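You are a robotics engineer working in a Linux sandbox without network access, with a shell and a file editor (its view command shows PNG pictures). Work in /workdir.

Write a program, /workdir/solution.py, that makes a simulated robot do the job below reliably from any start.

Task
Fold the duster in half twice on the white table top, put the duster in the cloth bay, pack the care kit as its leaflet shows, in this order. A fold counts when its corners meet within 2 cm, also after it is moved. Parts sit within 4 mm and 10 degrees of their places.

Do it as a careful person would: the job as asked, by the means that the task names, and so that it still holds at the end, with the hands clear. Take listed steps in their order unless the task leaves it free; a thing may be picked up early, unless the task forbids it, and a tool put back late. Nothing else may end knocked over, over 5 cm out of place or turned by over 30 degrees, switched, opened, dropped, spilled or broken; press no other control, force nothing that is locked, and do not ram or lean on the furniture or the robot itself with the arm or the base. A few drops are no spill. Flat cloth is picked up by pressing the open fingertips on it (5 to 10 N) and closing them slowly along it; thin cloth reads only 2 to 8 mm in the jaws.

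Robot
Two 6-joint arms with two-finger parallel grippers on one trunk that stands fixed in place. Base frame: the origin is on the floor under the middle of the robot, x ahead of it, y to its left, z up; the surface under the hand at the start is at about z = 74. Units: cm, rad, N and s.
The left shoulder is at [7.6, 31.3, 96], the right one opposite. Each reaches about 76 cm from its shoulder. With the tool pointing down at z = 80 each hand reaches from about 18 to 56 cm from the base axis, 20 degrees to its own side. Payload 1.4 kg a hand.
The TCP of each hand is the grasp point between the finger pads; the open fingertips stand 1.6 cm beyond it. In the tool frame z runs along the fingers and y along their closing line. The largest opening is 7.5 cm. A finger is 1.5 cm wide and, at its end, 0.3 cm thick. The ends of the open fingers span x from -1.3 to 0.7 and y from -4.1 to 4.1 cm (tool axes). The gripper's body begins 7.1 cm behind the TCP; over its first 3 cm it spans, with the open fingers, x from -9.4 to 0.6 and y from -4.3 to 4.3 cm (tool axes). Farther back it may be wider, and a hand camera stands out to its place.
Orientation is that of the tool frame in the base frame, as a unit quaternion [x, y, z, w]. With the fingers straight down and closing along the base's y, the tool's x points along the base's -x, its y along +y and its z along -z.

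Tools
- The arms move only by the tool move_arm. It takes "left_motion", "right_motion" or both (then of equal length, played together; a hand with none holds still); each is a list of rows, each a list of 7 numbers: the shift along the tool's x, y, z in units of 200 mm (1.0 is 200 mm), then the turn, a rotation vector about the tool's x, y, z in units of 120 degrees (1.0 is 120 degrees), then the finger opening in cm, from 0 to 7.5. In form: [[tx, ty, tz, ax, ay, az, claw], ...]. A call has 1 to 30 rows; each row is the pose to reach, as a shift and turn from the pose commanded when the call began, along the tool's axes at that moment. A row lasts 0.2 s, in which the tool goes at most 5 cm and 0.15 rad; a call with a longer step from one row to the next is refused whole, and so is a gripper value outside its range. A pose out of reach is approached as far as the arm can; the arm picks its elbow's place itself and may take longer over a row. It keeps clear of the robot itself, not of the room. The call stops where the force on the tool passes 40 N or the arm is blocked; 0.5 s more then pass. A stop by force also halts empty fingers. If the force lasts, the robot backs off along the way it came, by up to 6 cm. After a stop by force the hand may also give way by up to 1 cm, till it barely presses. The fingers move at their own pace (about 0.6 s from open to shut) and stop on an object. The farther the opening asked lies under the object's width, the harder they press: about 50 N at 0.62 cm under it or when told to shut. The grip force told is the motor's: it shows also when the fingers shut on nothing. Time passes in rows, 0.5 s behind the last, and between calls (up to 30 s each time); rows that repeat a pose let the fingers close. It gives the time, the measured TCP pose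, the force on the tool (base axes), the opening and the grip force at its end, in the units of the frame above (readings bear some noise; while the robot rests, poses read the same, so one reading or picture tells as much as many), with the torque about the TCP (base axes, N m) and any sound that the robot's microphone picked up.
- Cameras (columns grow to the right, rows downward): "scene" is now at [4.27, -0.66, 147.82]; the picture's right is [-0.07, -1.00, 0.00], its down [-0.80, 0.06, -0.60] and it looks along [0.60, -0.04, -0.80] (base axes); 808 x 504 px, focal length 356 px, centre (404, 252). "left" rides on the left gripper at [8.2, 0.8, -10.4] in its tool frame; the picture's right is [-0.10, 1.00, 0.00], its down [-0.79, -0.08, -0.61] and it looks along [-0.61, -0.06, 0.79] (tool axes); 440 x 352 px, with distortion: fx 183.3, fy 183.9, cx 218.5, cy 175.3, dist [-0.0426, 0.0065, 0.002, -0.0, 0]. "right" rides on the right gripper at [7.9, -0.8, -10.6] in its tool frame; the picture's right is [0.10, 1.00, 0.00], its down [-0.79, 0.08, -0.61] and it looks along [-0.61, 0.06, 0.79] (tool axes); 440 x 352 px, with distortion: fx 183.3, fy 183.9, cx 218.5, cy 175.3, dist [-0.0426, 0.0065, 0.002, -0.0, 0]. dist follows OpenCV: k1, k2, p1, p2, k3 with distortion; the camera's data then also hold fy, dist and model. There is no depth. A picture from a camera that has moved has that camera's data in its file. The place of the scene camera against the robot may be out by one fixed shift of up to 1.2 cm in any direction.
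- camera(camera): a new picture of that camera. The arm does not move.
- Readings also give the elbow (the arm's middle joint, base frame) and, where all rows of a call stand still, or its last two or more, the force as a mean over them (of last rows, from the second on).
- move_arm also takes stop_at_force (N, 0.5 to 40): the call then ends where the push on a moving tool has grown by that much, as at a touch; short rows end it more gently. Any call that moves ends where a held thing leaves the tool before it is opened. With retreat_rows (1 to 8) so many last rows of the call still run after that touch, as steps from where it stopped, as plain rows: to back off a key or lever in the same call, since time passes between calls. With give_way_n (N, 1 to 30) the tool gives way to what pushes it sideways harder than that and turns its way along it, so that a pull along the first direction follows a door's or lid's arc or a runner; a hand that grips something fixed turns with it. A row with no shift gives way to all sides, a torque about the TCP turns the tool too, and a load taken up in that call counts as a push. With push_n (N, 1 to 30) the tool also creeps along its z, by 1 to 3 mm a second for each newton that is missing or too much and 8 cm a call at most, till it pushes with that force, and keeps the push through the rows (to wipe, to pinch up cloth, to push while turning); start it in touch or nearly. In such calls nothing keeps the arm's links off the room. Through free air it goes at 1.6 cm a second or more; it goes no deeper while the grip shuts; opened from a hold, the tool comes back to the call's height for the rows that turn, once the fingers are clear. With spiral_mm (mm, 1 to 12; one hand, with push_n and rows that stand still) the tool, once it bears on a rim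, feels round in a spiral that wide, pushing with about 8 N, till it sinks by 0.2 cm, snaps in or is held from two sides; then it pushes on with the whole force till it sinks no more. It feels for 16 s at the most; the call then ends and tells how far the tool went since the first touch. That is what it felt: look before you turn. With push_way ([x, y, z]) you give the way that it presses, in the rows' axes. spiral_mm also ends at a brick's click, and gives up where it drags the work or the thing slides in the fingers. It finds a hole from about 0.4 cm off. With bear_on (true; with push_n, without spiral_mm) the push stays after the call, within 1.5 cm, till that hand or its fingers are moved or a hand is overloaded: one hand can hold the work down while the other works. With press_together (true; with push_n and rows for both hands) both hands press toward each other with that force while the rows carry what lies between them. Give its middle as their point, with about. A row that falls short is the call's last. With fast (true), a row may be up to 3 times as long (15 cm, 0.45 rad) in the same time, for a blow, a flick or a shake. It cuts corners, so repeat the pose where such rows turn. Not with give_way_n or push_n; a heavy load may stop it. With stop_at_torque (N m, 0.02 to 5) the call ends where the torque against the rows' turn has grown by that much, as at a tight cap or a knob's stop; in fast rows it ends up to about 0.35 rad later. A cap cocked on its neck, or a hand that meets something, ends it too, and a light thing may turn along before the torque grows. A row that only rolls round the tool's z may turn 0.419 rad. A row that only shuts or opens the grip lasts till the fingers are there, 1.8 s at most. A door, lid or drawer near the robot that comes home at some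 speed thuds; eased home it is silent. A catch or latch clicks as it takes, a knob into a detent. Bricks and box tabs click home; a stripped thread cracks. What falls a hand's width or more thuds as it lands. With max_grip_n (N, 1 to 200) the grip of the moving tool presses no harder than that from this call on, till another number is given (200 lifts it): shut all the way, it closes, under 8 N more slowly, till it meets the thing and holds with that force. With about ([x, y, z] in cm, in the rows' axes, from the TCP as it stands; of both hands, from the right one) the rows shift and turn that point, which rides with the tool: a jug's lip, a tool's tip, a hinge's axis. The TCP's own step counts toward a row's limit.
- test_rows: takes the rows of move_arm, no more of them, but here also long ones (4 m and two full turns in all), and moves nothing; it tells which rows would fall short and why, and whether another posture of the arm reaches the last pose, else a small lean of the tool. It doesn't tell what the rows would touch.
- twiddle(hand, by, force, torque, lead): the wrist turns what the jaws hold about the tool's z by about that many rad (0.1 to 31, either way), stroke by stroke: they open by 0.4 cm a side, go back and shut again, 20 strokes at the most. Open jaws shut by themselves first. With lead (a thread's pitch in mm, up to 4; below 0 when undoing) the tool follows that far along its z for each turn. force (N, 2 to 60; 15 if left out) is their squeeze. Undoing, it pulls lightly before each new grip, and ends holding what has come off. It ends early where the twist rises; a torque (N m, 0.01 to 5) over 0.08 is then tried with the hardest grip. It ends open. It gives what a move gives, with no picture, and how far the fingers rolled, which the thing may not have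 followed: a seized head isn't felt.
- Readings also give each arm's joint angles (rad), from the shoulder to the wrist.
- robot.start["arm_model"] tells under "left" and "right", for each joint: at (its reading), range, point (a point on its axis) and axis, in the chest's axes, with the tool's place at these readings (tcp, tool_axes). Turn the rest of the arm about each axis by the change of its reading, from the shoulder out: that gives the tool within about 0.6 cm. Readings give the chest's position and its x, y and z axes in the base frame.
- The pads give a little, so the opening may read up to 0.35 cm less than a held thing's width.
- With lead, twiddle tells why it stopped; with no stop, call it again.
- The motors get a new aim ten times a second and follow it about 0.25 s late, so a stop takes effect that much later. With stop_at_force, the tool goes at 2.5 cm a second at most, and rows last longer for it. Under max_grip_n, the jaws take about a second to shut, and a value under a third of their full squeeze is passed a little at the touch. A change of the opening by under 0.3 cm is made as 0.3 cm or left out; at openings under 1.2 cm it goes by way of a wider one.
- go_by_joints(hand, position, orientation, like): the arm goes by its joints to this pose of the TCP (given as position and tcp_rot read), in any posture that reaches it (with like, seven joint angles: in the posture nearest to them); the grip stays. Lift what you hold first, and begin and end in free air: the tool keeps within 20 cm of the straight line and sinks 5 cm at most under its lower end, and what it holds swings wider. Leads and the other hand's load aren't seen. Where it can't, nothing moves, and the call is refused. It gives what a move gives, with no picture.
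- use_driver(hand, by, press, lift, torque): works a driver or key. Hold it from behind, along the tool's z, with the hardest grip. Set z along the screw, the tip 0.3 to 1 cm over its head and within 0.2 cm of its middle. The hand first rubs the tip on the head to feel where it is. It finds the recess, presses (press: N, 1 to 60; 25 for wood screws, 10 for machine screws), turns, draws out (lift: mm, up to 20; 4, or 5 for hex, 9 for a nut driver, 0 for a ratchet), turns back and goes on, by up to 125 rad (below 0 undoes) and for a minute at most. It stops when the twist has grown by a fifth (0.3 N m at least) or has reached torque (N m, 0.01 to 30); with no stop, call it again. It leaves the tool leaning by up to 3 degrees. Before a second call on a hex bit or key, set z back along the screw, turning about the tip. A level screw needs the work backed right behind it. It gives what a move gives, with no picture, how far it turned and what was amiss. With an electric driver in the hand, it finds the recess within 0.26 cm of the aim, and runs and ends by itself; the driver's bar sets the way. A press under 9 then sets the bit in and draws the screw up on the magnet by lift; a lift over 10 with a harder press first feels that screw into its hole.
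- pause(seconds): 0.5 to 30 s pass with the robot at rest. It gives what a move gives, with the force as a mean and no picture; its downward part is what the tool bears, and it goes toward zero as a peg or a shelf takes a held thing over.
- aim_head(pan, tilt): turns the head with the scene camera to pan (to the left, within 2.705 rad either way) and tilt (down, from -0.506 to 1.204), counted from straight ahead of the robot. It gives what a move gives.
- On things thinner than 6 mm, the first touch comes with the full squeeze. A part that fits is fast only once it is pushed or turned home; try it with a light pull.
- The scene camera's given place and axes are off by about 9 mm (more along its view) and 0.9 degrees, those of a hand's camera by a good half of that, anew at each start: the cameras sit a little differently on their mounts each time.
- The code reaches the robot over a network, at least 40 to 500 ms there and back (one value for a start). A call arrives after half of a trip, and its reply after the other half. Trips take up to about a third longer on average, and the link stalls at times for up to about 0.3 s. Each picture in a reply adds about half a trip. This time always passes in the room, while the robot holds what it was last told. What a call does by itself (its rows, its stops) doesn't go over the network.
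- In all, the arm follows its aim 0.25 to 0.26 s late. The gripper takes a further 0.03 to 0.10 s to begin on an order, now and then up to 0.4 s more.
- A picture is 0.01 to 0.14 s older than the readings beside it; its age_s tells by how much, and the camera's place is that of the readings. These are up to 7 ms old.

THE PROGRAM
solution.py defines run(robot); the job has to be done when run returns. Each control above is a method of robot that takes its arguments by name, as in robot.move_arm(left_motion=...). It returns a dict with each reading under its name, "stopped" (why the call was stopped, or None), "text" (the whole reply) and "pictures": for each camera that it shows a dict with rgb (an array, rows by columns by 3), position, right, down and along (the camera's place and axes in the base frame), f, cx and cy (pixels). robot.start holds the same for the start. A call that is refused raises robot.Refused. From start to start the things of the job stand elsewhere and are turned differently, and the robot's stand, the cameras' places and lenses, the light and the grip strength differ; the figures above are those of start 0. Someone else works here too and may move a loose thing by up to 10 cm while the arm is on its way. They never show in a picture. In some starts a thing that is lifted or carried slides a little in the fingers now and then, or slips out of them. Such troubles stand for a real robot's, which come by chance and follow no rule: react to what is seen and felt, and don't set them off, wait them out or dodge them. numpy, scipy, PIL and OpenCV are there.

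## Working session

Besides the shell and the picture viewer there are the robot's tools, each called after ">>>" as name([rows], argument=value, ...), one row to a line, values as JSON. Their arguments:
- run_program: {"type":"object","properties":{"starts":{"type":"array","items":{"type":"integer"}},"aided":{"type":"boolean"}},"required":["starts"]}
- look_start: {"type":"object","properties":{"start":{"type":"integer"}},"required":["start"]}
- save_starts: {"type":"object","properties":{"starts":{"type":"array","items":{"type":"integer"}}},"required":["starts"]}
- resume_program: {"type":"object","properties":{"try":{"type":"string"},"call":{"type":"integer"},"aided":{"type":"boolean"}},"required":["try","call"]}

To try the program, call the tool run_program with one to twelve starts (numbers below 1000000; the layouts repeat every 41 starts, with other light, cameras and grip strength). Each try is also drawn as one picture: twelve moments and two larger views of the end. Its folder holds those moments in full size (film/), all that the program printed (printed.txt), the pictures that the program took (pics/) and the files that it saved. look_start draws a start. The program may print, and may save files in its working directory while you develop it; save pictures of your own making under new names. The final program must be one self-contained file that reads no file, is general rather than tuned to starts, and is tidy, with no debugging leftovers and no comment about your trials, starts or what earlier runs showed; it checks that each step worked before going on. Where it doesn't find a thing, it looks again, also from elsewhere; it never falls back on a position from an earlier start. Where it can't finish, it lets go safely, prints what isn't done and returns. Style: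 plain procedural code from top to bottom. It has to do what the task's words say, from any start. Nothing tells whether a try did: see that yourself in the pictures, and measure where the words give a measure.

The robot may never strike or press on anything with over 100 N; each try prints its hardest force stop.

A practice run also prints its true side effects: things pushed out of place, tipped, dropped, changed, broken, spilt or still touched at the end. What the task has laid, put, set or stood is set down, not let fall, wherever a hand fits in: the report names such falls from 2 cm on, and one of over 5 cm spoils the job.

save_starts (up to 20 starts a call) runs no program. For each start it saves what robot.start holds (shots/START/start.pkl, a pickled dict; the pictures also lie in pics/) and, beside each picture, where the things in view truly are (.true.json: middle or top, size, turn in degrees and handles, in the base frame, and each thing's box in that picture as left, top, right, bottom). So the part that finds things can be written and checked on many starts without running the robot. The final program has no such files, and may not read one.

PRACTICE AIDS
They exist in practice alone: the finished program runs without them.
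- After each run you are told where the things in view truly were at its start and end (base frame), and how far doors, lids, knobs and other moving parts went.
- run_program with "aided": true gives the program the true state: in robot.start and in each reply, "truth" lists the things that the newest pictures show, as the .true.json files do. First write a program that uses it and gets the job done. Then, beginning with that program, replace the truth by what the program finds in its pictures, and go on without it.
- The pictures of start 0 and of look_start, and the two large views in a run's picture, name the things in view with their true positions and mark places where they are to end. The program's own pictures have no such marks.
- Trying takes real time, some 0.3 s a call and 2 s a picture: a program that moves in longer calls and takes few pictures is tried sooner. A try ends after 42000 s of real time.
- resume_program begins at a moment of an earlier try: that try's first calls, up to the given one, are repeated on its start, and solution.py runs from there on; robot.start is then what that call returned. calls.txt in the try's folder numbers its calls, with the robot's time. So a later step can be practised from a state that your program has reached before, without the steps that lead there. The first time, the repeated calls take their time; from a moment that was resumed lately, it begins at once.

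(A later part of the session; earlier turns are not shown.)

```bash
cd /workdir; cat dev/d_parts.py | head -420
```

```text
# ---------------------------------------------------------------- what stands where

SEEN = 0.3


def find_table(view):
    """The middle of the table top: its outline is tried round about the caddy and the duster."""
    spots = grid(S["caddy"][0][:2] + [0, 18], S["caddy"][0][:2] + [26, 46], 0.5)
    return best_pose(TABLE, [view], spots, TABLE_Z, [np.eye(3)])[1][0][:2]


def block(low, high):
    """An obstacle (pose, half sizes, is round) that is square to the base frame."""
    low, high = np.array(low, float), np.array(high, float)
    return ((low + high) / 2, np.eye(3)), (high - low) / 2, False


def obstacles(without=()):
    """Everything that a hand has to keep off, by name."""
    x, y = S["table"]
    things = {name: (pose, PARTS[name]["size"] / 2, PARTS[name]["round"]) for name, pose in S["parts"].items()}
    things["caddy"] = (raised(S["caddy"], 1.55), np.append(CADDY_HALF, 1.55), False)
    things["bay"] = (chain(S["caddy"], (np.array([BAY_X, 0, 2.0]), np.eye(3))), np.array([11.0, 11.0, 2.0]), False)
    things["plate"] = block((-20, -PLATE[1], 78), PLATE - [0.5, 0, 0.5])
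    things["leaflet"] = block((x + 8, y - 54, 70), (x + 34, y + 1, 101))
    things["next table"] = block((0, y + 61, 70), (x + 40, y + 120, 78))
    if S["duster"] is not None:
        things["duster"] = S["duster"]
    return {name: thing for name, thing in things.items() if name not in without}


def distances(points, thing):
    (p, R), half, is_round = thing
    q = (points - p) @ R
    over = np.abs(q) - half
    if is_round:
        over = np.stack([np.hypot(q[..., 0], q[..., 1]) - half[0], over[..., 2]], -1)
    return np.linalg.norm(np.maximum(over, 0), axis=-1) + np.minimum(over.max(-1), 0)


def clearance(points, things):
    return min(float(distances(points, thing).min()) for thing in things.values())


def hand_points(opening):
    """Points on the fingers, the gripper's body and its camera, in tool axes."""
    body = [[-4.4 + 5 * math.cos(a), 5 * math.sin(a), z] for a in np.arange(10) * math.pi / 5
            for z in (-7.1, -10.0, -14.0, -18.0)]
    rail = [[x, y, -7.1] for x in (0.6, -2.0, -4.5, -7.0) for y in np.linspace(-7, 7, 7)]
    camera = [[8.6 + x, y, -11.4 + z] for x in (-1.7, 1.7) for y in (-2.2, 0, 2.2) for z in (-1.7, 1.7)]
    return np.vstack([finger_points(opening, 1), finger_points(opening, -1), body, rail, camera, [[4.0, 0, -11.0]]])


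def placed(points, pose):
    return pose[0] + points @ pose[1].T


def table_spots(step, border):
    x, y = S["table"]
    return grid((max(x - 34 + border, 17), y - 59 + border), (x + 34 - border, y + 59 - border), step)


def is_upright(pose):
    return pose[1][2, 2] > 0.95


def search_part(name, views, near=None, stands=False):
    """Looks for the part in these pictures wherever nothing else is known to be. Gives its support and pose."""
    spots = table_spots(0.5, 1.5)
    if near is not None:
        spots = spots[np.linalg.norm(spots - near[:2], axis=1) < 6]
    places = np.column_stack([spots, np.full(len(spots), TABLE_Z + 1)])
    things = obstacles((name, "duster", "plate", "caddy", "bay"))
    free = np.min([distances(places, thing) - 2 * (key == "leaflet") for key, thing in things.items()], 0) > 0.3
    x, y, _ = ((places - S["caddy"][0]) @ S["caddy"][1]).T
    on_caddy = (np.abs(x) < CADDY_HALF[0]) & (np.abs(y) < CADDY_HALF[1])
    levels = [(TABLE_Z, ~on_caddy)]
    if not stands:
        levels += [(TABLE_Z + FOAM_Z, on_caddy & (x < BAY_X - BAY_HALF)), (TABLE_Z + 0.9, on_caddy & (x > BAY_X - BAY_HALF))]
    found = [(0.0, None)]
    for level, there in levels:
        for fallen in (False,) if stands else (False, True):
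            if (free & there).any():
                score, pose = find_part(name, views, spots[free & there], level, fallen)
                found.append((score - 0.04 * fallen - 0.1 * (level > TABLE_Z), pose))
    print("search", name, len(views), *["%.2f %s" % (a, b[0].round(1)) for a, b in found if b and a > 0.2], S["truth"].get(TN[name], {}).get("centre"))  # DEV
    return max(found, key=lambda pair: pair[0])


def overviews(spot, hand=None):
    """Two pictures of the spot by a hand's camera, from well above everything and from either side."""
    hand, views = hand or ("left" if spot[1] > -5 else "right"), []
    park("left" if hand == "right" else "right")
    for side in (-0.4, 0.4):
        reach = np.clip(norm(spot[:2] - BASE[hand][:2]) - 4, 24, 42)
        p = at(BASE[hand][:2] + reach * heading(bearing(hand, spot) - side / 2), 93.0)
        p[0] = max(p[0], 27.0)
        here = S["aim"][hand]
        travel({hand: [with_room(hand, raised(here, max(0.0, 93 - here[0][2]))),
                       (p, tool(bearing(hand, spot) + side, 0.1 if reach > 30 else -0.1))]})
        views.append(look(hand))
    return views


def locate(name):
    """Finds a part that is not where it was thought to be: from the head, then from close by with a hand's camera."""
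    last = S["parts"].pop(name, None)
    park("left", "right")
    views = [look("scene")]
    middle = at(S["table"] + [-10, 25], TABLE_Z)
    spots = [None, S.pop("lost at", middle if last is None else last[0]), middle, middle - [0, 35, 0],
             middle + [-14, 12, 0], S["caddy"][0], middle + [22, 10, 0]]
    for spot in spots:
        if spot is not None:
            views += overviews(spot)
        score, pose = search_part(name, views)
        if score > 0.25:
            close = overviews(pose[0])
            score, pose = search_part(name, views[:1] + close, pose[0])
            if score > 0.42:
                S["parts"][name] = pose
                return
            views += close
    raise Failed(f"the part '{name}' is not to be found")


def check_parts():
    """Looks whether the loose parts still stand where they were, and finds those again that have been moved."""
    view = look("scene")
    for name, (p, R) in list(S["parts"].items()):
        places = np.column_stack([grid(p[:2] - 1.2, p[:2] + 1.2, 0.3), np.full(81, p[2])])
        score = float(support(PARTS[name], [view], places, R).max())
        before, at_the_time = S["shown"].get(name, (0.0, p))
        S["shown"][name] = (score, p)
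        if name not in S["packed"] and score < 0.4 * before and norm(p - at_the_time) < 0.5:
            print("moved?", name, score, before)  # DEV
            del S["shown"][name]
            locate(name)


# ---------------------------------------------------------------- planning a part's move

GRIP_HEIGHT = {"pot": 5.2, "tin": 4.65, "bottle": 6.2, "cork": 6.0, **{stick: 5.7 for stick in STICKS}}


def grasp_of(name, pitch, crosswise):
    """The tool's pose in the part's frame, and how wide the part is between the fingers.
    At full stretch only the fingertips take it."""
    size, R = PARTS[name]["size"], tool(math.pi / 2 * crosswise, pitch)
    short = 0.22 * size[crosswise] * (pitch > 1.0)
    pad = at(-short * heading(math.pi / 2 * crosswise), GRIP_HEIGHT[name] - 1.0 - size[2] / 2)
    return (pad - R @ [-0.3, 0, 1.0], R), size[1 - crosswise]


def variants(name, pose):
    """The poses in which the part looks the same."""
    count = 24 if PARTS[name]["round"] else 2 if name == "cork" else 4
    ends = [pose] if PARTS[name]["round"] or is_upright(pose) else [pose, (pose[0], pose[1] @ rot([math.pi, 0, 0]))]
    return [turned(end, 2 * math.pi * k / count) for end in ends for k in range(count)]


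def tool_on(pose, grasp):
    """The tool's pose for this grasp of a part at pose, with the fingertips kept off the table."""
    held_at = chain(pose, grasp)
    return raised(held_at, max(0.0, TABLE_Z + 0.35 - placed(finger_points(2, 1), held_at)[:, 2].min()))


def behind_plate(held_at, point):
    """Whether the robot's plate hides the point from the camera of a hand at this pose."""
    eye = placed(np.array([8.0, 0, -10.5]), held_at)
    x, y, _ = eye + (point - eye) * (eye[2] - PLATE[2]) / (eye[2] - point[2])
    return eye[2] > PLATE[2] and x < PLATE[0] + 1.2 and abs(y) < PLATE[1]


def easiest(hand, options, grasp, opening, things, limit=math.inf):
    """Of (cost, part's pose) options the cheapest at which the hand can hold the part, clear of everything."""
    ranked = []
    for cost, pose in options:
        held_at = tool_on(pose, grasp)
        q = motor_joints(hand, *held_at)
        spare = min((q - LOW).min(), (HIGH - q).min())
        if spare > 0.04 and abs(held_at[1][2, 1]) < 0.15:
            ranked.append((cost + 0.25 * abs(q[5]) + 0.3 * abs(q[4]) + 2 * max(0.0, 0.3 - spare), pose, held_at))
    best, points = None, hand_points(opening)
    for cost, pose, held_at in sorted(ranked, key=lambda entry: entry[0]):
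        if cost >= limit:
            break
        cloud = placed(points, held_at)
        room = min(clearance(cloud, things), cloud[:, 2].min() - TABLE_Z + 0.5)
        cost += 0.8 * max(0.0, 1.5 - room)
        cost += 0.4 * behind_plate(held_at, pose[0] - 2 * UP)
        if room > 0.3 and cost < limit and has_room(hand, held_at):
            best, limit = (cost, pose), cost
    return best


def plan_move(hand, name, goals, pitches, without=()):
    """The best way for a hand to take the part and set it at one of the (cost, pose) goals, or None."""
    things, best = obstacles((name, "duster", *without)), None
    starts = [(0.0, pose) for pose in variants(name, S["parts"][name])]
    if PARTS[name]["round"] and is_upright(starts[0][1]):
        starts.append((0.0, (starts[0][1][0], rot([0, 0, bearing(hand, starts[0][1][0])]))))
    for pitch in sorted(np.radians(pitches), key=abs):
        for crosswise in (0, 1) if name == "cork" else (0,):
            grasp, width = grasp_of(name, pitch, crosswise)
            limit = (best["cost"] if best else math.inf) - abs(pitch)
            start = easiest(hand, starts, grasp, min(width + 2.0, OPEN), things, limit)
            goal = start and easiest(hand, goals, grasp, width + 0.8, things, limit - start[0])
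            if goal:
                best = {"hand": hand, "name": name, "cost": abs(pitch) + start[0] + goal[0], "grasp": grasp,
                        "width": width, "start": start[1], "goal": goal[1], "pitch": pitch}
    return best


def standing_places(name, hand, wanted, allowed):
    """(cost, pose) for standing the part on free table at one of the allowed spots, cheaper near wanted."""
    spots = table_spots(2.0, 5.5)
    spots = spots[allowed(spots) & (spots[:, 0] > 27) & (np.linalg.norm(spots - BASE[hand][:2], axis=1) < 56)]
    places = np.column_stack([spots, np.full(len(spots), TABLE_Z + 2)])
    room = np.min([distances(places, thing) for thing in obstacles((name,)).values()], 0) - PARTS[name]["size"][0] / 2
    costs = np.where(room > 2.5, 0.06 * np.linalg.norm(spots - wanted, axis=1) + 0.3 * np.maximum(0, 6 - room), np.inf)
    order = [i for i in np.argsort(costs) if np.isfinite(costs[i])]
    z = TABLE_Z + PARTS[name]["size"][2] / 2
    return [(costs[i], (at(spots[i], z), rot([0, 0, bearing(hand, spots[i]) + turn])))
            for i in order[:10] + order[10::12] for turn in (0, 0.75, -0.75, math.pi / 2, -math.pi / 2)]


# ---------------------------------------------------------------- moving a part

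def go_over(hand, goal, load=None):
    """Takes the hand to goal: empty over the top of everything, with a load (its points) as low as is safe."""
    points, things = hand_points(S["grip"][hand]), obstacles()
    points = points if load is None else np.vstack([points, load])
    ends = (S["aim"][hand], goal)
    for level in np.arange(TABLE_Z + (13 if load is None else 2.5), TABLE_Z + 15, 1.5):
        way = [raised(pose, max(0.0, level - placed(points, pose)[:, 2].min())) for pose in ends]
        way[1:1] = [(at([30, pose[0][1]], pose[0][2]), pose[1]) for pose in way
                    if pose[0][0] < 29 and abs(pose[0][1]) < 48 and norm(goal[0][:2] - ends[0][0][:2]) > 6]
        frames = frames_along({hand: way}, 2.0)[len(frames_along({hand: way[:1]}, 2.0)):]
        if all(clearance(placed(points, frame[hand][:2]), things) > 1.4 for frame in frames):
            break
    way = [with_room(hand, way[0]), *way[1:-1], with_room(hand, way[-1])]
    return travel({hand: [raised(ends[0], 1.0), *way, goal]})


def settle(hand, goal, step=2.0):
    """Moves to goal and takes up once what the soft joints leave between the command and the pose."""
    whole = straight(hand, *goal, step=step)
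    behind = goal[0] - S["pose"][hand][0]
    if whole and 0.12 < norm(behind) < 1.0:
        whole = straight(hand, goal[0] + behind, goal[1])
    return whole


def closer_look(name, view, pose, radius):
    """The part's pose in a hand's picture if it still rests the same way near pose, or is hidden there; else None."""
    shape = PARTS[name]
    if behind_plate(view["tool"], pose[0]):
        return pose
    turns = [0.0] if shape["round"] and is_upright(pose) else np.arange(-0.3, 0.31, 0.15)
    score, found = best_pose(shape, [view], grid(pose[0][:2] - radius, pose[0][:2] + radius, 0.2), pose[0][2],
                             [rot([0, 0, turn]) @ pose[1] for turn in turns], shaded=True)
    keep(view, name + "_look", shapes=[(shape, found)] if found else [])  # DEV
    print("look", name, "%.2f" % score, found and found[0] - pose[0], S["truth"].get(TN[name], {}).get("centre"))  # DEV
    return found if score > SEEN else None


def take(plan):
    """Grips the part as planned. Gives its pose in the tool's frame, or None if it was not there or not gripped."""
    hand, name, grasp, pose = plan["hand"], plan["name"], plan["grasp"], plan["start"]
    S["grip"][hand] = min(plan["width"] + 2.0, OPEN)
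    top = placed(PARTS[name]["edges"][0], pose)[:, 2].max()
    above = top + 1.0 - placed(finger_points(2, 1), tool_on(pose, grasp))[:, 2].min()
    if not go_over(hand, raised(tool_on(pose, grasp), above)):
        return None
    for radius, height in ((1.6, above), (0.6, 0.0)):
        seen = closer_look(name, look(hand), pose, radius)
        if seen is None:
            straight(hand, *raised(S["aim"][hand], above - height))
            return None
        pose = S["parts"][name] = seen
        goal = tool_on(pose, grasp)
        if height and norm(goal[0][:2] - S["pose"][hand][0][:2]) > 0.3:
            straight(hand, *raised(goal, height))
        if (height or norm(goal[0] - S["pose"][hand][0]) > 0.15) and not settle(hand, goal):
            straight(hand, *raised(S["aim"][hand], above))
            return None
    set_grip([hand], [plan["width"] + 0.8, plan["width"] + 0.3, 0.0, 0.0])
    st(hand, "gripped")  # DEV
    if not holds(plan):
        let_go_of(plan)
        return None
    view = look(hand)
    return in_hand(plan, view, centred(name, chain(inverse(view["tool"]), pose)))


def centred(name, held):
    """The part's pose in the tool's frame once the pads have centred and squared it."""
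    p, R = held
    closing = R[1] * [1, 1, 0] if PARTS[name]["round"] else np.round(R[1])
    return p * [1, 0, 1], rot(np.cross(R @ unit(closing), [0, 1, 0])) @ R


def holds(plan):
    return abs(gap(plan["hand"]) - plan["width"]) < 0.7


def let_go_of(plan, by=1.6):
    """Opens the fingers and lifts them clear of the part."""
    hand = plan["hand"]
    set_grip([hand], [min(plan["width"] + extra, OPEN) for extra in (0.3, by, by)])
    travel({hand: [raised(S["aim"][hand], 4.0 if plan["name"] != "bottle" else 8.0)]}, step=2.0)


def in_hand(plan, view, held):
    """The part's pose in the tool's frame as this picture shows it; it can slide or swing between the pads."""
    shape, down = PARTS[plan["name"]], -view["tool"][1][2] * [1, 0, 1]
    views = [dict(unhidden(view, placed(held[0], view["tool"])), pose=S["fix"][plan["hand"]]["mount"])]
    slides = np.array([down * slide + [x, 0, 0] for x, slide in grid((-0.15, 0.0), (0.15, 1.8), 0.15)])
    best = (float(support(shape, views, held[0][None], held[1], shaded=True)[0]) + 0.08, held)
    for swing in (0.0, -0.06, 0.06, -0.13, 0.13, -0.22, 0.22):
        p, R = chain((TIP / 2, rot([0, swing, 0])), (held[0] - TIP / 2, held[1]))
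        scores = support(shape, views, p + slides, R, shaded=True) - 0.1 * np.linalg.norm(slides, axis=1)
        p, R = fit_pose(shape, views, (p + slides[scores.argmax()], R), [0.06, 0.02, 0.1, 0, 0.02, 0.005], (2, 1.5))
        score = support(shape, views, p[None], R, shaded=True)[0] - 0.12 * norm(p - held[0]) - 0.6 * abs(swing)
        best = max(best, (float(score), (p, R)), key=lambda pair: pair[0])
    print("in hand", "%.2f" % best[0], held[0], best[1][0] - held[0], np.degrees(rotvec(best[1][1] @ held[1].T)))  # DEV
    return best[1]


def carry(plan, held, goal):
    """Carries the part till it is at the pose goal. Tells whether it is still in the hand."""
    hand, name = plan["hand"], plan["name"]
    S["parts"].pop(name, None)
    load = placed(PARTS[name]["edges"][0][::4], held)
    for _ in range(2):
        if go_over(hand, chain(goal, inverse(held)), load) and holds(plan):
            return True
        if not holds(plan):
            break
    S["lost at"] = S["pose"][hand][0]
    return False


def stand(plan, held):
    """Carries the part to its goal on the table and sets it down."""
    hand, name, goal = plan["hand"], plan["name"], plan["goal"]
    if not carry(plan, held, raised(goal, 2.0)):
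        return False
    held = in_hand(plan, look(hand), held)
    travel({hand: [chain(raised(goal, height), inverse(held)) for height in (1.0, 0.4, 0.0, -0.3)]}, step=1.0)
    st(hand, "stood")  # DEV
    S["parts"][name] = (at(chain(S["pose"][hand], held)[0], goal[0][2]), goal[1])
    let_go_of(plan)
    return True


def shift_part(hand, name, wanted, allowed):
    """Stands the part elsewhere, first moving a part that is in the way. Tells whether there was a way to try."""
    pitches = (-45, -30, -15, 0, 10, 20, 30, 40, 48, 53, 57, 58.5, 63)
    goals = standing_places(name, hand, wanted, allowed)
    plan = plan_move(hand, name, goals, pitches)
    loose = [other for other in S["parts"] if other != name and other not in S["packed"]]
    unhindered = plan or plan_move(hand, name, goals, pitches, loose)
    if plan is None and unhindered:
        cloud, spot = placed(hand_points(OPEN), tool_on(unhindered["start"], unhindered["grasp"])), S["parts"][name][0]
        for other in sorted(loose, key=lambda other: distances(cloud, obstacles()[other]).min())[:3]:
            goals = standing_places(other, hand, S["table"] + [-15, 48], lambda spots: (
                np.linalg.norm(spots[:, None] - cloud[::8, :2], axis=2).min(1) > 8) & (spots[:, 1] > spot[1]))
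            plan = plan or plan_move(hand, other, goals, pitches)
    if plan is None:
        return False
    if hand == "left" and S["aim"]["right"][0][1] > -25 or hand == "right" and S["aim"]["left"][0][1] < 45:
        park("left" if hand == "right" else "right")
    print("shift", hand, plan["name"], "pitch %.0f cost %.2f" % (np.degrees(plan["pitch"]), plan["cost"]), plan["start"][0], plan["goal"][0])  # DEV
    held = take(plan)
    if held is None or not stand(plan, held):
        put_back(plan, held) if held is not None and holds(plan) else locate(plan["name"])
    return True


# ---------------------------------------------------------------- packing

POCKET_PITCHES = (0, 5, 10, 15, 20, -8, -15)
LAST_BIT = 1.05


def pocket_pose(name):
    x, y = ROUND_POCKETS[name][:2] if name in ROUND_POCKETS else (FRONT_ROW_X, S["stick pockets"].get(name, 0.0))
    seat = np.array([x, y, FLOOR_Z + PARTS[name]["size"][2] / 2])
    return chain(S["caddy"], (seat, rot([0, 0, math.pi / 2])))


def pocket_goals(name):
    """The part's poses in its pocket; for want of room it may be let go to slide down the last bit by itself."""
    return [(0.5 * short, raised(pose, short)) for pose in variants(name, pocket_pose(name))
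            for short in ((0.0, LAST_BIT) if name in STICKS else (0.0,))]


def pockets_in_reach(shift):
    """Whether, with the caddy shifted so, the right hand could set each part in next to the earlier ones."""
    actual = {key: S[key] for key in ("caddy", "parts")}
    S.update(caddy=(S["caddy"][0] + at(shift, 0), S["caddy"][1]), parts={})
    for name in PARTS:
        grasps = (grasp_of(name, pitch, crosswise) for pitch in np.radians(POCKET_PITCHES)
                  for crosswise in ((0, 1) if name == "cork" else (0,)))
        if not any(easiest("right", pocket_goals(name), grasp, width + 0.8, obstacles()) for grasp, width in grasps):
            print("pocket out of reach", name, shift)  # DEV
            break
        S["parts"][name] = pocket_pose(name)
    all_in = len(S["parts"]) == len(PARTS)
    S.update(actual)
    return all_in


def locate_caddy():
    """Finds the caddy anew; the packed parts have gone along with it."""
    park("right")
```

```bash
cd /workdir; cat dev/dbg2.py dev/dbg3.py dev/g4.py dev/g5.py dev/f1.py dev/e9.py dev/tops.py
```

```text
import pickle, builtins
_LOGF=open('log.txt','w')
def print(*a):
    builtins.print('%6.1f'%S.get('last',{}).get('time',0),*a,file=_LOGF); _LOGF.flush()
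np.set_printoptions(suppress=True,precision=2,linewidth=200)
d=math.radians
_N=[0]
TN={'pot':'touch up pot','tin':'green beeswax tin','bottle':'worktop oil bottle','cork':'cork block',**{c:c+' filler stick' for c in ("black", "brown", "yellow", "white")}}
def tr():
    t=S.get('truth',{}).get('duster')
    return t and (t['own_corners'],t['lies_open'],t['top_z'])
def keep(cam,tag,pts=(),shapes=(),k=1):
    _N[0]+=1
    im=cv2.resize(cam['rgb'][:,:,::-1],None,fx=k,fy=k,interpolation=cv2.INTER_CUBIC).copy()
    for p in pts:
        u=(project(cam,p)+.5)*k-.5; cv2.drawMarker(im,(int(round(u[0])),int(round(u[1]))),(255,0,0),cv2.MARKER_CROSS,9,1)
    for sh,pose in shapes:
        _,px,_,ok=edges_seen(sh,cam,pose[0][None],pose[1])
        for u in (px[ok]+.5)*k-.5: cv2.circle(im,(int(round(u[0])),int(round(u[1]))),0,(255,255,0),-1)
    cv2.imwrite(f's{_N[0]:03d}_{tag}.png',im if cam['name']=='scene' else im[::-1,::-1])
def snap(name='scene',tag=''):
    c=picture(name); keep(c,name+tag); print('snap',_N[0],name,tag,tr()); return c
def st(h,tag=''):
    l=S['last']; print(tag,h,'p',S['pose'][h][0],'aim',S['aim'][h][0],'F',l[h+'_ft_force'],'T',l[h+'_wrist_torque'],'gap',l[h+'_finger_gap'],l[h+'_gripper_force'],l['stopped'])
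def top(tag='',cam=None,pts=(),k=7,c=None):
    cam=cam or picture('scene'); _N[0]+=1
    c=c if c is not None else S['zone']['middle']
    x1,y1=c[0]+25,c[1]+25
    X,Y=np.meshgrid(x1-np.arange(50*k)/k,y1-np.arange(50*k)/k,indexing='ij')
    im=sample(cam['rgb'],project(cam,np.stack([X,Y,0*X+74.2],-1)))[:,:,::-1].copy()
    t=S['truth'].get('duster')
    if t:
        for i,q in enumerate(t['own_corners']): cv2.putText(im,str(i),(int((y1-q[1])*k)-4,int((x1-q[0])*k)+4),0,0.5,(255,0,0),1)
    for q in pts: cv2.drawMarker(im,(int((y1-q[1])*k),int((x1-q[0])*k)),(0,160,0),cv2.MARKER_CROSS,9,1)
    cv2.imwrite(f's{_N[0]:03d}_{tag}.png',im)
    print('top',_N[0],tag,tr())
    return cam
def dist():
    if not tr(): return
    C=np.array(tr()[0]); print('   dist',[round(norm(C[i]-C[j]),1) for i,j in((0,1),(1,2),(2,3),(3,0),(0,2),(1,3))])
def dump(tag):
    pickle.dump({k:v for k,v in S.items() if k not in('robot','last')},open(f'state_{tag}.pkl','wb'))

def top(tag='',cam=None,outline=None,k=6,c=None,pts=()):
    cam=cam or picture('scene'); _N[0]+=1
    c=c if c is not None else S['zone']+[14,0]
    x1,y1=c[0]+24,c[1]+25
    X,Y=np.meshgrid(x1-np.arange(48*k)/k,y1-np.arange(50*k)/k,indexing='ij')
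    im=sample(cam['rgb'],project(cam,np.stack([X,Y,0*X+74.2],-1)))[:,:,::-1].copy()
    px=lambda q:(int((y1-q[1])*k),int((x1-q[0])*k))
    t=S['truth'].get('duster'); off=gauge()
    if t:
        for i,q in enumerate(t['own_corners']):
            u=px(np.array(q[:2])+off); cv2.putText(im,str(i),(u[0]-4,u[1]+4),0,0.45,(255,0,0),1)
    if outline is not None:
        for q in corners_of(outline):
            if q['flaw']<1.5: cv2.line(im,px(q['tip']-q['inward']*2.5),px(q['tip']-q['inward']*1),(0,160,0) if q['flaw']<1 else (0,0,255),2)
    for q in pts: cv2.drawMarker(im,px(q),(0,160,0),cv2.MARKER_CROSS,9,1)
    cv2.imwrite(f's{_N[0]:03d}_T{tag}.png',im)
    print('top',_N[0],tag,tr(),'area',outline is not None and round(area_of(outline)), dists())
    return cam
def gauge():
    t=S['truth'].get('care kit caddy')
    if t and 'gauge' not in S: S['gauge']=S['caddy'][0][:2]-t['centre'][:2]
    return S.get('gauge',np.zeros(2))
def dists():
    if not tr(): return
    C=np.array(tr()[0]); return [round(norm(C[i]-C[j]),1) for i,j in((0,1),(1,2),(2,3),(3,0),(0,2),(1,3))]
def near_corner(p):
    if not tr(): return
    E=np.array(tr()[0])[:,:2]+gauge()-p; i=int(np.linalg.norm(E,axis=1).argmin()); return i,E[i].round(1)
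def resume(robot,run,tag):
    begin(robot); keepers={k:S[k] for k in('robot','last')}
    S.update(pickle.load(open(f'/workdir/runs/{run}/state_{tag}.pkl','rb'))); S.update(keepers); note(robot.start)
def mark(tag):
    note(S['robot'].pause(seconds=0.5)); dump(tag); print('MARK',tag)
def watch(hand, tag):
    keep(look(hand), hand + '_' + tag.replace(' ', '')); print(tag, tr(), dists(), gap(hand), 'tip', tip_of(hand))
def pairs(ahead):
    if not tr(): return
    C=np.array(tr()[0]); A=np.array([[*ahead,0],[*left_of(ahead),0],[0,0,1]]); m=C.mean(0); m[2]=74
    return 'in frame', ((C-m)@A.T).round(1).tolist()

def run(robot):
    resume(robot, '026_start21', 'half')
    outline = see_cloth('half'); print(rectangle_of(outline))
    fold_again(outline); park('right')
    outline = see_cloth('quarter'); print(rectangle_of(outline))
    put_in_bay(outline); park('right'); snap()
import glob
def trial(hand, spot, yaw, opening, t, force, tag, step=0.4, lift=9, pitch=0.0, wmin=1.6, travel_in=0.0):
    pose = pinching(hand, spot, [yaw], pitch)
    S['grip'][hand] = opening
    tipped = lambda w: pose[1] @ rot([-math.asin(t / max(w, wmin)), 0, 0])
    at_w = lambda w, up: (placed(TIP, pose) + UP * up - tipped(w) @ TIP + pose[1][:, 1] * travel_in * (opening - w) / 2, tipped(w))
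    go_over(hand, at_w(opening, 5))
    play(rows_through([{hand: (*at_w(opening, up), opening)} for up in (3.0, 1.5, 0.7)], 3.0))
    ws = [opening] * 6 + list(np.arange(opening - step, 0.5, -step)) + [0, 0]
    rows = [{hand: (*at_w(w, 0.7 - 0.04 * (k + 1)), float(w))} for k, w in enumerate(ws)]
    play(rows, push_n=force, push_way=[float(v) for v in tipped(opening).T @ -UP]); st(hand, tag + ' shut')
    S['grip'][hand] = 0
    straight(hand, S['aim'][hand][0] + UP * (lift + 2), pose[1], step=2.0, rest=1); resync(hand)
    watch(hand, tag + '_up')

def run(robot):
    resume(robot, '026_start21', 'half'); resync(*SIDE); S['grip'] = {h: gap(h) for h in SIDE}
    n = max(int(p.split('/')[-1][:3]) for p in glob.glob('/workdir/runs/0*/log.txt'.replace('/log.txt', '')) if glob.glob(p + '/calls.txt')) - 32
    print('variant', n)
    middle = np.array([37.56, -17.3]); yaw = 0.05
    if n == 4: trial('right', np.array([37.9, -22.35]), yaw, 6.5, 0.35, 8, 'sweep35', travel_in=1.0, wmin=2.0)
    if n == 5: trial('right', np.array([37.9, -22.35]), yaw, 6.5, 0.6, 8, 'sweep60', travel_in=1.15, wmin=2.5)

def fold_once(left, right):
    take_corner("left", left); take_corner("right", right)
    span = lift_between(26, 21, 0.8)
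    lay_away(26, span, 0.8)
    outline = see_cloth("laid")
    mark('laid')
    edges = [e for e in whole_edges(outline) if e[1]["tip"][1] - e[2]["tip"][1] > 24]
    print("edges", [(round(e[0], 2), e[1]["tip"], e[2]["tip"]) for e in edges])
    if not edges:
        let_go("left", "right"); park("left", "right"); return False
    _, left, right = edges[0]
    middle = (left["tip"] + right["tip"]) / 2; across = unit(left["tip"] - right["tip"]); ahead = -left_of(across)
    ways = {}
    for hand, side in SIDE.items():
        a = tip_of(hand)[:2]; b = middle + ahead * S["inset"][hand] * 0.75 + across * side * span / 2
        yaw = angle_of(ahead) - 0.8 * side
        ways[hand] = [holding(hand, a + (b - a) * s, h, yaw, p) for s, h, p in ((0.15, 6, .3), (0.35, 9.5, .3), (0.55, 10.5, .3), (0.75, 7.5, .3), (0.92, 3.5, .3), (1, 1.5, .25), (1, 0.6, .25))]
    carry_cloth(ways, 2.0)
    for hand in SIDE: keep(look(hand), hand + "_placed")
    print('placed', tr(), dists())
    let_go("left", "right")
    for hand in SIDE: keep(look(hand), hand + "_free")
    park("left", "right")
    see_cloth("half"); mark('half')
    return True

def run(robot):
    begin(robot)
    survey_things(calibrate())
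    choose_zone(); park('left', 'right'); print('zone', S['zone'], S['table'])
    try:
        note_duster(see_cloth('start'))
        clear_zone()
        mark('clear')
        for attempt in range(4):
            try:
                outline = see_cloth('loop')
                edges = [e for e in whole_edges(outline) if e[1]["tip"][1] - e[2]["tip"][1] > 12]
                print("edges", [(round(e[0], 2), e[1]["tip"], e[2]["tip"]) for e in edges])
                if edges:
                    if fold_once(*edges[0][1:]): break
                elif attempt < 2: untangle(outline)
                else: break
            except LostHold:
                print('LOST', gap('left'), gap('right')); lay_aside()
    except Failed as e:
        print('FAILED', e)

def cloth_mask(view):
    a, b, light = np.moveaxis(cv2.GaussianBlur(view["tones"], (0, 0), 0.7), -1, 0)
    return np.uint8((a > 0.27) & (a < 0.7) & (b > 0.55)) * view["free"]

def run(robot):
    begin(robot)
    views = calibrate()
    print('calibrated')
    survey_things(views)
    park('left', 'right')
    v = look('scene')
    c = max(cv2.findContours(cloth_mask(v), cv2.RETR_EXTERNAL, cv2.CHAIN_APPROX_NONE)[0], key=cv2.contourArea)
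    P = on_plane(v, c[:, 0], 75)[:, :2]
    (x, y), (w, h), a = cv2.minAreaRect(P.astype(np.float32))
    S['duster'] = ((np.array([x, y, 75.5]), rot([0, 0, d(a)])), np.array([w / 2, h / 2, 2.0]), False)
    print(S['duster'])
    dump('survey')
    try:
        y0 = S['caddy'][0][1]
        bring_pockets_in_reach()
        for name in PARTS:
            pack(name)
            print('packed', name)
        slide_caddy_sideways(y0)
    except Failed as e:
        print('FAILED', e)
    park('left', 'right')
    snap()
import sys,glob,cv2,numpy as np,os,re
# tops.py NNN [regex] [size] [starts]: one row per start
run=sys.argv[1]; pat=sys.argv[2] if len(sys.argv)>2 else '_T'; H=int(sys.argv[3]) if len(sys.argv)>3 else 170
ds=sorted(glob.glob(f'/workdir/runs/{run}_start*'),key=lambda d:int(d.split('start')[-1]))
if len(sys.argv)>4: ds=[d for d in ds if d.split('start')[-1] in sys.argv[4].split(',')]
rows=[];W=1800
for d in ds:
    cur=[]
    for f in sorted(glob.glob(d+'/s[0-9]*.png')):
        if not re.search(pat,os.path.basename(f)): continue
        im=cv2.imread(f)
        if im.shape[:2]==(352,440) and os.environ.get('CROP'): im=im[110:300,110:330]
        im=cv2.resize(im,(im.shape[1]*H//im.shape[0],H),interpolation=cv2.INTER_AREA if H<im.shape[0] else cv2.INTER_CUBIC)
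        cv2.putText(im,d.split('start')[-1]+':'+os.path.basename(f)[1:-4].lstrip('0'),(2,12),0,0.42,(0,0,255),1)
        if sum(c.shape[1] for c in cur)+im.shape[1]>W: rows.append(cur);cur=[]
        cur.append(im)
    if cur:
        if rows and os.environ.get('PACK') and sum(c.shape[1] for c in rows[-1]+cur)<=W: rows[-1]+=cur
        else: rows.append(cur)
rows=[np.hstack(r) for r in rows]; W=max(r.shape[1] for r in rows)
cv2.imwrite('/tmp/m.png',np.vstack([np.pad(r,((0,0),(0,W-r.shape[1]),(0,0))) for r in rows]))
```

```bash
cd /workdir; sed -n 420,670p dev/d_parts.py; ls runs | tail -12
```

```text
    park("right")
    views = [look("scene")]
    score, pose = find_caddy(views)
    if score < SEEN or norm(pose[0] - S["caddy"][0]) > 0.5:
        spot = (S["caddy"] if score < SEEN else pose)[0]
        score, pose = find_caddy(views + overviews(spot, "right"))
        if score < SEEN:
            raise Failed("the caddy is not to be found")
        S["caddy"] = pose
        S["parts"].update({name: pocket_pose(name) for name in S["packed"]})
    print("caddy", score, pose[0], np.degrees(rotvec(pose[1])[2]), S["truth"].get("care kit caddy", {}).get("centre"))  # DEV


def push_caddy(wall, towards, yaw, pitch, distance):
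    """Pushes on a point of the caddy's wall with both open fingertips; wall, towards and yaw are in its frame."""
    R, way = S["caddy"][1] @ tool(yaw, pitch), S["caddy"][1] @ at(heading(towards), 0)
    fingers = finger_points(OPEN, 1)[:16] @ R.T
    touch = placed(at(wall, 1.4), S["caddy"]) - way * (fingers @ way).max() - UP * fingers[:, 2].min()
    S["grip"]["right"] = OPEN
    if go_over("right", (touch - 1.2 * way + UP * 4, R)):
        straight("right", touch - 1.2 * way, step=1.5)
        straight("right", touch + way * distance, step=0.6)
        behind = float((S["aim"]["right"][0] - S["pose"]["right"][0]) @ way)
        straight("right", touch + way * (distance + min(behind + 0.2, 2.2)), step=0.4, rest=1)
        st("right", "pushed")  # DEV
        straight("right", S["pose"]["right"][0] - 1.3 * way, step=1.0)
    locate_caddy()


def slide_caddy_sideways(y):
    for _ in range(3):
        by = y - S["caddy"][0][1]
        if abs(by) > 1.2:
            side = math.copysign(1, by)
            push_caddy((0, -side * CADDY_HALF[1]), side * math.pi / 2, -math.pi / 2, 0.0 if by > 0 else 0.6, abs(by))


def bring_pockets_in_reach():
    """Where the front pockets lie too close to the robot, pushes the empty caddy a little way off."""
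    shifts = [(0, 0), (1.5, 0), (3, 0)] + [(3, -aside) for aside in (2.5, 5, 7.5, 10, 12.5)]
    ahead, aside = next((shift for shift in shifts if pockets_in_reach(np.array(shift) - [0.7, 0])), shifts[-1])
    print("shift caddy", ahead, aside)  # DEV
    slide_caddy_sideways(S["caddy"][0][1] + aside)
    if ahead:
        push_caddy((BAY_X + BAY_HALF, 0), 0.0, 0.0, 0.6, ahead)


def read_labels(views):
    """Which stick belongs in which pocket, from the colours of the labels in front of the pockets."""
    spots = placed(np.array([[LABEL_X, y, FOAM_Z] for y in STICK_POCKETS_Y]), S["caddy"])
    votes = np.zeros((4, 4))
    for view in views:
        pixels = project(view, spots)
        votes += [sample(likeness(view, stick), pixels) * sample(view["free"], pixels, 0) for stick in STICKS]
    print("labels", votes)  # DEV
    return {STICKS[i]: STICK_POCKETS_Y[j] for i, j in zip(*linear_sum_assignment(-votes))}


def leaving_out(view, clouds):
    """The same picture without what these clouds of points cover."""
    covered = np.zeros_like(view["free"])
    for points in clouds:
        ahead = points[(points - view["pose"][0]) @ view["pose"][1][:, 2] > 1.0]
        if len(ahead):
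            cv2.fillPoly(covered, [cv2.convexHull(np.int32(project(view, ahead) + 0.5))], 1)
    return dict(view, free=view["free"] * (1 - cv2.dilate(covered, np.ones((7, 7), np.uint8))))


def above_foam(name):
    return upper_part(PARTS[name], FOAM_Z - FLOOR_Z - PARTS[name]["size"][2] / 2 - 0.1)


def packed_clouds():
    return [placed(above_foam(name)["edges"][0], S["parts"][name]) for name in S["packed"]]


def unhidden(view, point):
    """The same picture without the packed parts that stand nearer to the camera than this point."""
    eye = view["pose"][0][:2]
    return leaving_out(view, [cloud for cloud in packed_clouds() if norm(cloud.mean(0)[:2] - eye) < norm(point[:2] - eye) - 1])


def caddy_from(view):
    """The caddy's pose as this close picture shows it, or None if it is no longer there."""
    pose = fit_pose(CADDY, [view], S["caddy"], [0.5, 0.5, 0.2, 0.004, 0.004, 0.015], (7, 4, 2, 1.5))
    score = support(CADDY, [view], pose[0][None], pose[1], shaded=True)[0]
    print("caddy_from %.2f" % score)  # DEV
    return pose if score > 0.2 else None


def height_in_pocket(name, view):
    """How far above its seat the picture shows the part in its pocket, or None if it is not there."""
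    view = unhidden(view, pocket_pose(name)[0])
    p, R = chain(caddy_from(leaving_out(view, packed_clouds())) or S["caddy"], chain(inverse(S["caddy"]), pocket_pose(name)))
    heights = np.arange(-0.3, 3.0, 0.15)
    scores = np.max([support(above_foam(name), [view], p + [x, y, 0] + heights[:, None] * UP, R, shaded=True)
                     for x, y in grid((-0.1, -0.1), (0.1, 0.1), 0.1)], 0) - 0.05 * np.maximum(heights - 0.3, 0)
    print("in pocket", name, "%.2f at %.2f" % (scores.max(), heights[scores.argmax()]), "low %.2f" % scores[:6].max())  # DEV
    keep(view, name + "_in", shapes=[(above_foam(name), (p + heights[scores.argmax()] * UP, R))])  # DEV
    return heights[scores.argmax()] if scores.max() > 0.15 else None


# The way of a part's lowest corner into the pocket's corner: two shifts, the height over the foam, the share of tilt.
ENTRY = [(-0.25, -0.25, 0.7, 1), (-0.25, -0.25, 0.3, 1), (-0.25, -0.25, 0.0, 1), (-0.25, -0.25, -0.3, 1), (-0.25, -0.25, -0.5, 1),
         (0.0, -0.25, -0.55, 1), (0.3, -0.25, -0.55, 1), (0.6, -0.2, -0.55, 1), (0.45, 0.1, -0.6, 1),
         (0.35, 0.4, -0.6, 1), (0.3, 0.65, -0.65, 1), (0.3, 0.45, -0.8, 0.9), (0.3, 0.3, -1.0, 0.7),
         (0.2, 0.2, -1.2, 0.45), (0.1, 0.1, -1.4, 0.2), (0, 0, -1.6, 0), (0, 0, -1.6, 0)]


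def entry_way(name, goal, lean):
    """The part's poses on the way into the pocket: tilted towards lean, its low corner is guided by the walls."""
    size = PARTS[name]["size"]
    corner = at(lean * size[:2] * (0.35 if PARTS[name]["round"] else 0.5), -size[2] / 2)
    tilt = np.cross(UP, at(lean * np.maximum(0.28 / size[:2], 0.05), 0))
    return [chain(goal, (corner + at(lean * [a, b], FOAM_Z - FLOOR_Z + height) - rot(tilt * share) @ corner,
                         rot(tilt * share))) for a, b, height, share in ENTRY]


def leans_for(plan, held, goal):
    """The sides towards which the hand has room to tilt the part, the best first."""
    hand, things, ranked = plan["hand"], obstacles((plan["name"],)), []
    for lean in np.array([(1, 1), (-1, -1), (1, -1), (-1, 1)]):
        way = [chain(pose, inverse(held)) for pose in entry_way(plan["name"], goal, lean)[::3]]
        room = min(clearance(placed(hand_points(plan["width"]), pose), things) for pose in way)
        if room > 0.2 and min(margin(hand, *pose) for pose in way) > 0.02 and accepted(hand, way[:4]):
            ranked.append((-min(room, 1.0), len(ranked), lean))
    print("leans", ranked)  # DEV
    return [lean for _, _, lean in sorted(ranked)] or [np.zeros(2)]


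def line_up(plan, held, seat, lean):
    """Brings the part to the start of its way in by the hand's camera. Gives the tool's way and the part's hold."""
    hand, name = plan["hand"], plan["name"]
    held = in_hand(plan, look(hand), held)
    for _ in range(4):
        view = look(hand)
        caddy = caddy_from(leaving_out(view, packed_clouds() + [placed(PARTS[name]["edges"][0], chain(view["tool"], held))]))
        if caddy is None:
            return None, held
        way = [chain(pose, inverse(held)) for pose in entry_way(name, chain(caddy, seat), lean)]
        off = np.append(way[0][0] - view["tool"][0], rotvec(way[0][1] @ view["tool"][1].T))
        keep(view, name + "_servo", shapes=[(CADDY, caddy), (PARTS[name], chain(view["tool"], held))], k=2)  # DEV
        T = S["truth"]  # DEV
        if TN[name] in T and "care kit caddy" in T:  # DEV
            print("servo", name, off[:3], np.degrees(off[3:]), "caddy", caddy[0] - S["caddy"][0], "err", np.array(T[TN[name]]["centre"]) - T["care kit caddy"]["centre"] + [0, 0, 1.7] - chain(view["tool"], held)[0] + caddy[0], T["care kit caddy"]["centre"])  # DEV
        if norm(off[:3] * [1, 1, 0.5]) < 0.18 and norm(off[3:]) < 0.025:
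            break
        straight(hand, *nudged(S["aim"][hand], off))
    return way, held


def insert(plan, held):
    """Carries the part over its pocket and sets it in. Tells whether it is in; if not, it may still be held."""
    hand, name, depth = plan["hand"], plan["name"], FOAM_Z - FLOOR_Z
    goal = (pocket_pose(name)[0], plan["goal"][1])
    seat, rest = chain(inverse(S["caddy"]), goal), LAST_BIT - (plan["goal"][0] - goal[0])[2]
    if not carry(plan, held, raised(goal, depth + 1.6)):
        return False
    for lean in (leans_for(plan, held, goal) * 6)[:6]:
        way, held = line_up(plan, held, seat, lean)
        if way is None:
            break
        lag = 0.5 * (S["aim"][hand][0] - S["pose"][hand][0])
        play(rows_through([{hand: (p + lag, R, 0.0)} for p, R in way[1:]]))
        above = S["pose"][hand][0][2] - way[-1][0][2]
        st(hand, "entered %s %.2f" % (lean, above))  # DEV
        if holds(plan) and above < 0.7:
            if rest > 0.5:
                straight(hand, *raised(S["aim"][hand], -rest - 0.45), step=0.5, rest=1)
                st(hand, "home %.2f" % (S["pose"][hand][0][2] - way[-1][0][2] + rest))  # DEV
            let_go_of(plan, 0.9)
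            return True
        if not holds(plan):
            S["lost at"] = S["pose"][hand][0]
            break
        straight(hand, *raised(way[-1], 3.2))
    return False


def put_back(plan, held):
    """Stands a part that could not be brought to its goal on free table."""
    hand, name = plan["hand"], plan["name"]
    goals = standing_places(name, hand, S["pose"][hand][0][:2], lambda spots: spots[:, 1] > S["caddy"][0][1])
    choice = easiest(hand, goals, plan["grasp"], plan["width"] + 0.8, obstacles((name,)))
    if choice is None or not stand(dict(plan, goal=choice[1]), held):
        if holds(plan):
            raise Failed(f"there is no way to set the part '{name}' down")
        locate(name)


def handy(spots):
    """Which of these spots the right hand reaches with its fingers straight down."""
    return (np.linalg.norm(spots - BASE["right"][:2], axis=1) < 46) & (spots[:, 1] > S["caddy"][0][1])


def pack(name):
    """Gets the part into its pocket; the left hand first passes it over where the right one cannot reach it."""
    relay = np.array([max(30.0, S["table"][0] - 27), -8.0])
    for _ in range(10):
        park("left")
        if S["aim"]["right"][0][1] > S["caddy"][0][1] + 12:
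            park("right")
        check_parts()
        plan = plan_move("right", name, pocket_goals(name), POCKET_PITCHES)
        if plan is None:
            hands = ("left", "right") if S["parts"][name][0][1] > 3 else ("right", "left")
            if not any(shift_part(hand, name, relay - [0, 8 * (hand == "right")], handy) for hand in hands):
                locate(name)
            continue
        print("insert", name, "pitch %.0f cost %.2f" % (np.degrees(plan["pitch"]), plan["cost"]), plan["start"][0], np.degrees(angle_of(-chain(plan["goal"], plan["grasp"])[1][:, 0])).round(), plan["goal"][0][2] - pocket_pose(name)[0][2])  # DEV
        held = take(plan)
        if held is not None and insert(plan, held):
            height = height_in_pocket(name, look("right"))
            if height is None:
                heights = [height_in_pocket(name, view) for view in overviews(pocket_pose(name)[0], "right")]
                height = min((height for height in heights if height is not None), default=None)
            S["parts"][name] = raised(pocket_pose(name), height or 0.0)
            if height is not None and height < 0.7:
                S["parts"][name] = pocket_pose(name)
                S["packed"].append(name)
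                return
            if height is None:
                locate(name)
        elif held is not None and holds(plan):
            put_back(plan, held)
            locate_caddy()
        else:
            locate(name)
    raise Failed(f"the part '{name}' is not in its pocket")


def survey_things(views):
    """Finds the caddy, the table and the parts in the survey's pictures."""
    views = [studied(view) for view in views]
    score, S["caddy"] = find_caddy([view for view in views if view["name"] != "left"])
    if score < SEEN:
        raise Failed("the caddy is not to be found")
    S.update(table=find_table(views[0]), parts={}, packed=[], shown={}, duster=None)
    S["stick pockets"] = read_labels([view for view in views if view["name"] == "right"])
    print("caddy", score, S["caddy"][0], "table", S["table"], S["stick pockets"])  # DEV
    for name in PARTS:
        score, pose = search_part(name, [view for view in views if view["name"] != "right"], stands=True)
        if score > SEEN:
            S["parts"][name] = pose
        if score < 0.45:
            locate(name)
027_start21
028_start21
029_start21
030_start21
031_start21
032_start21
033_start21
034_start21
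035_start21
036_start21
037_start21
038_start21
```

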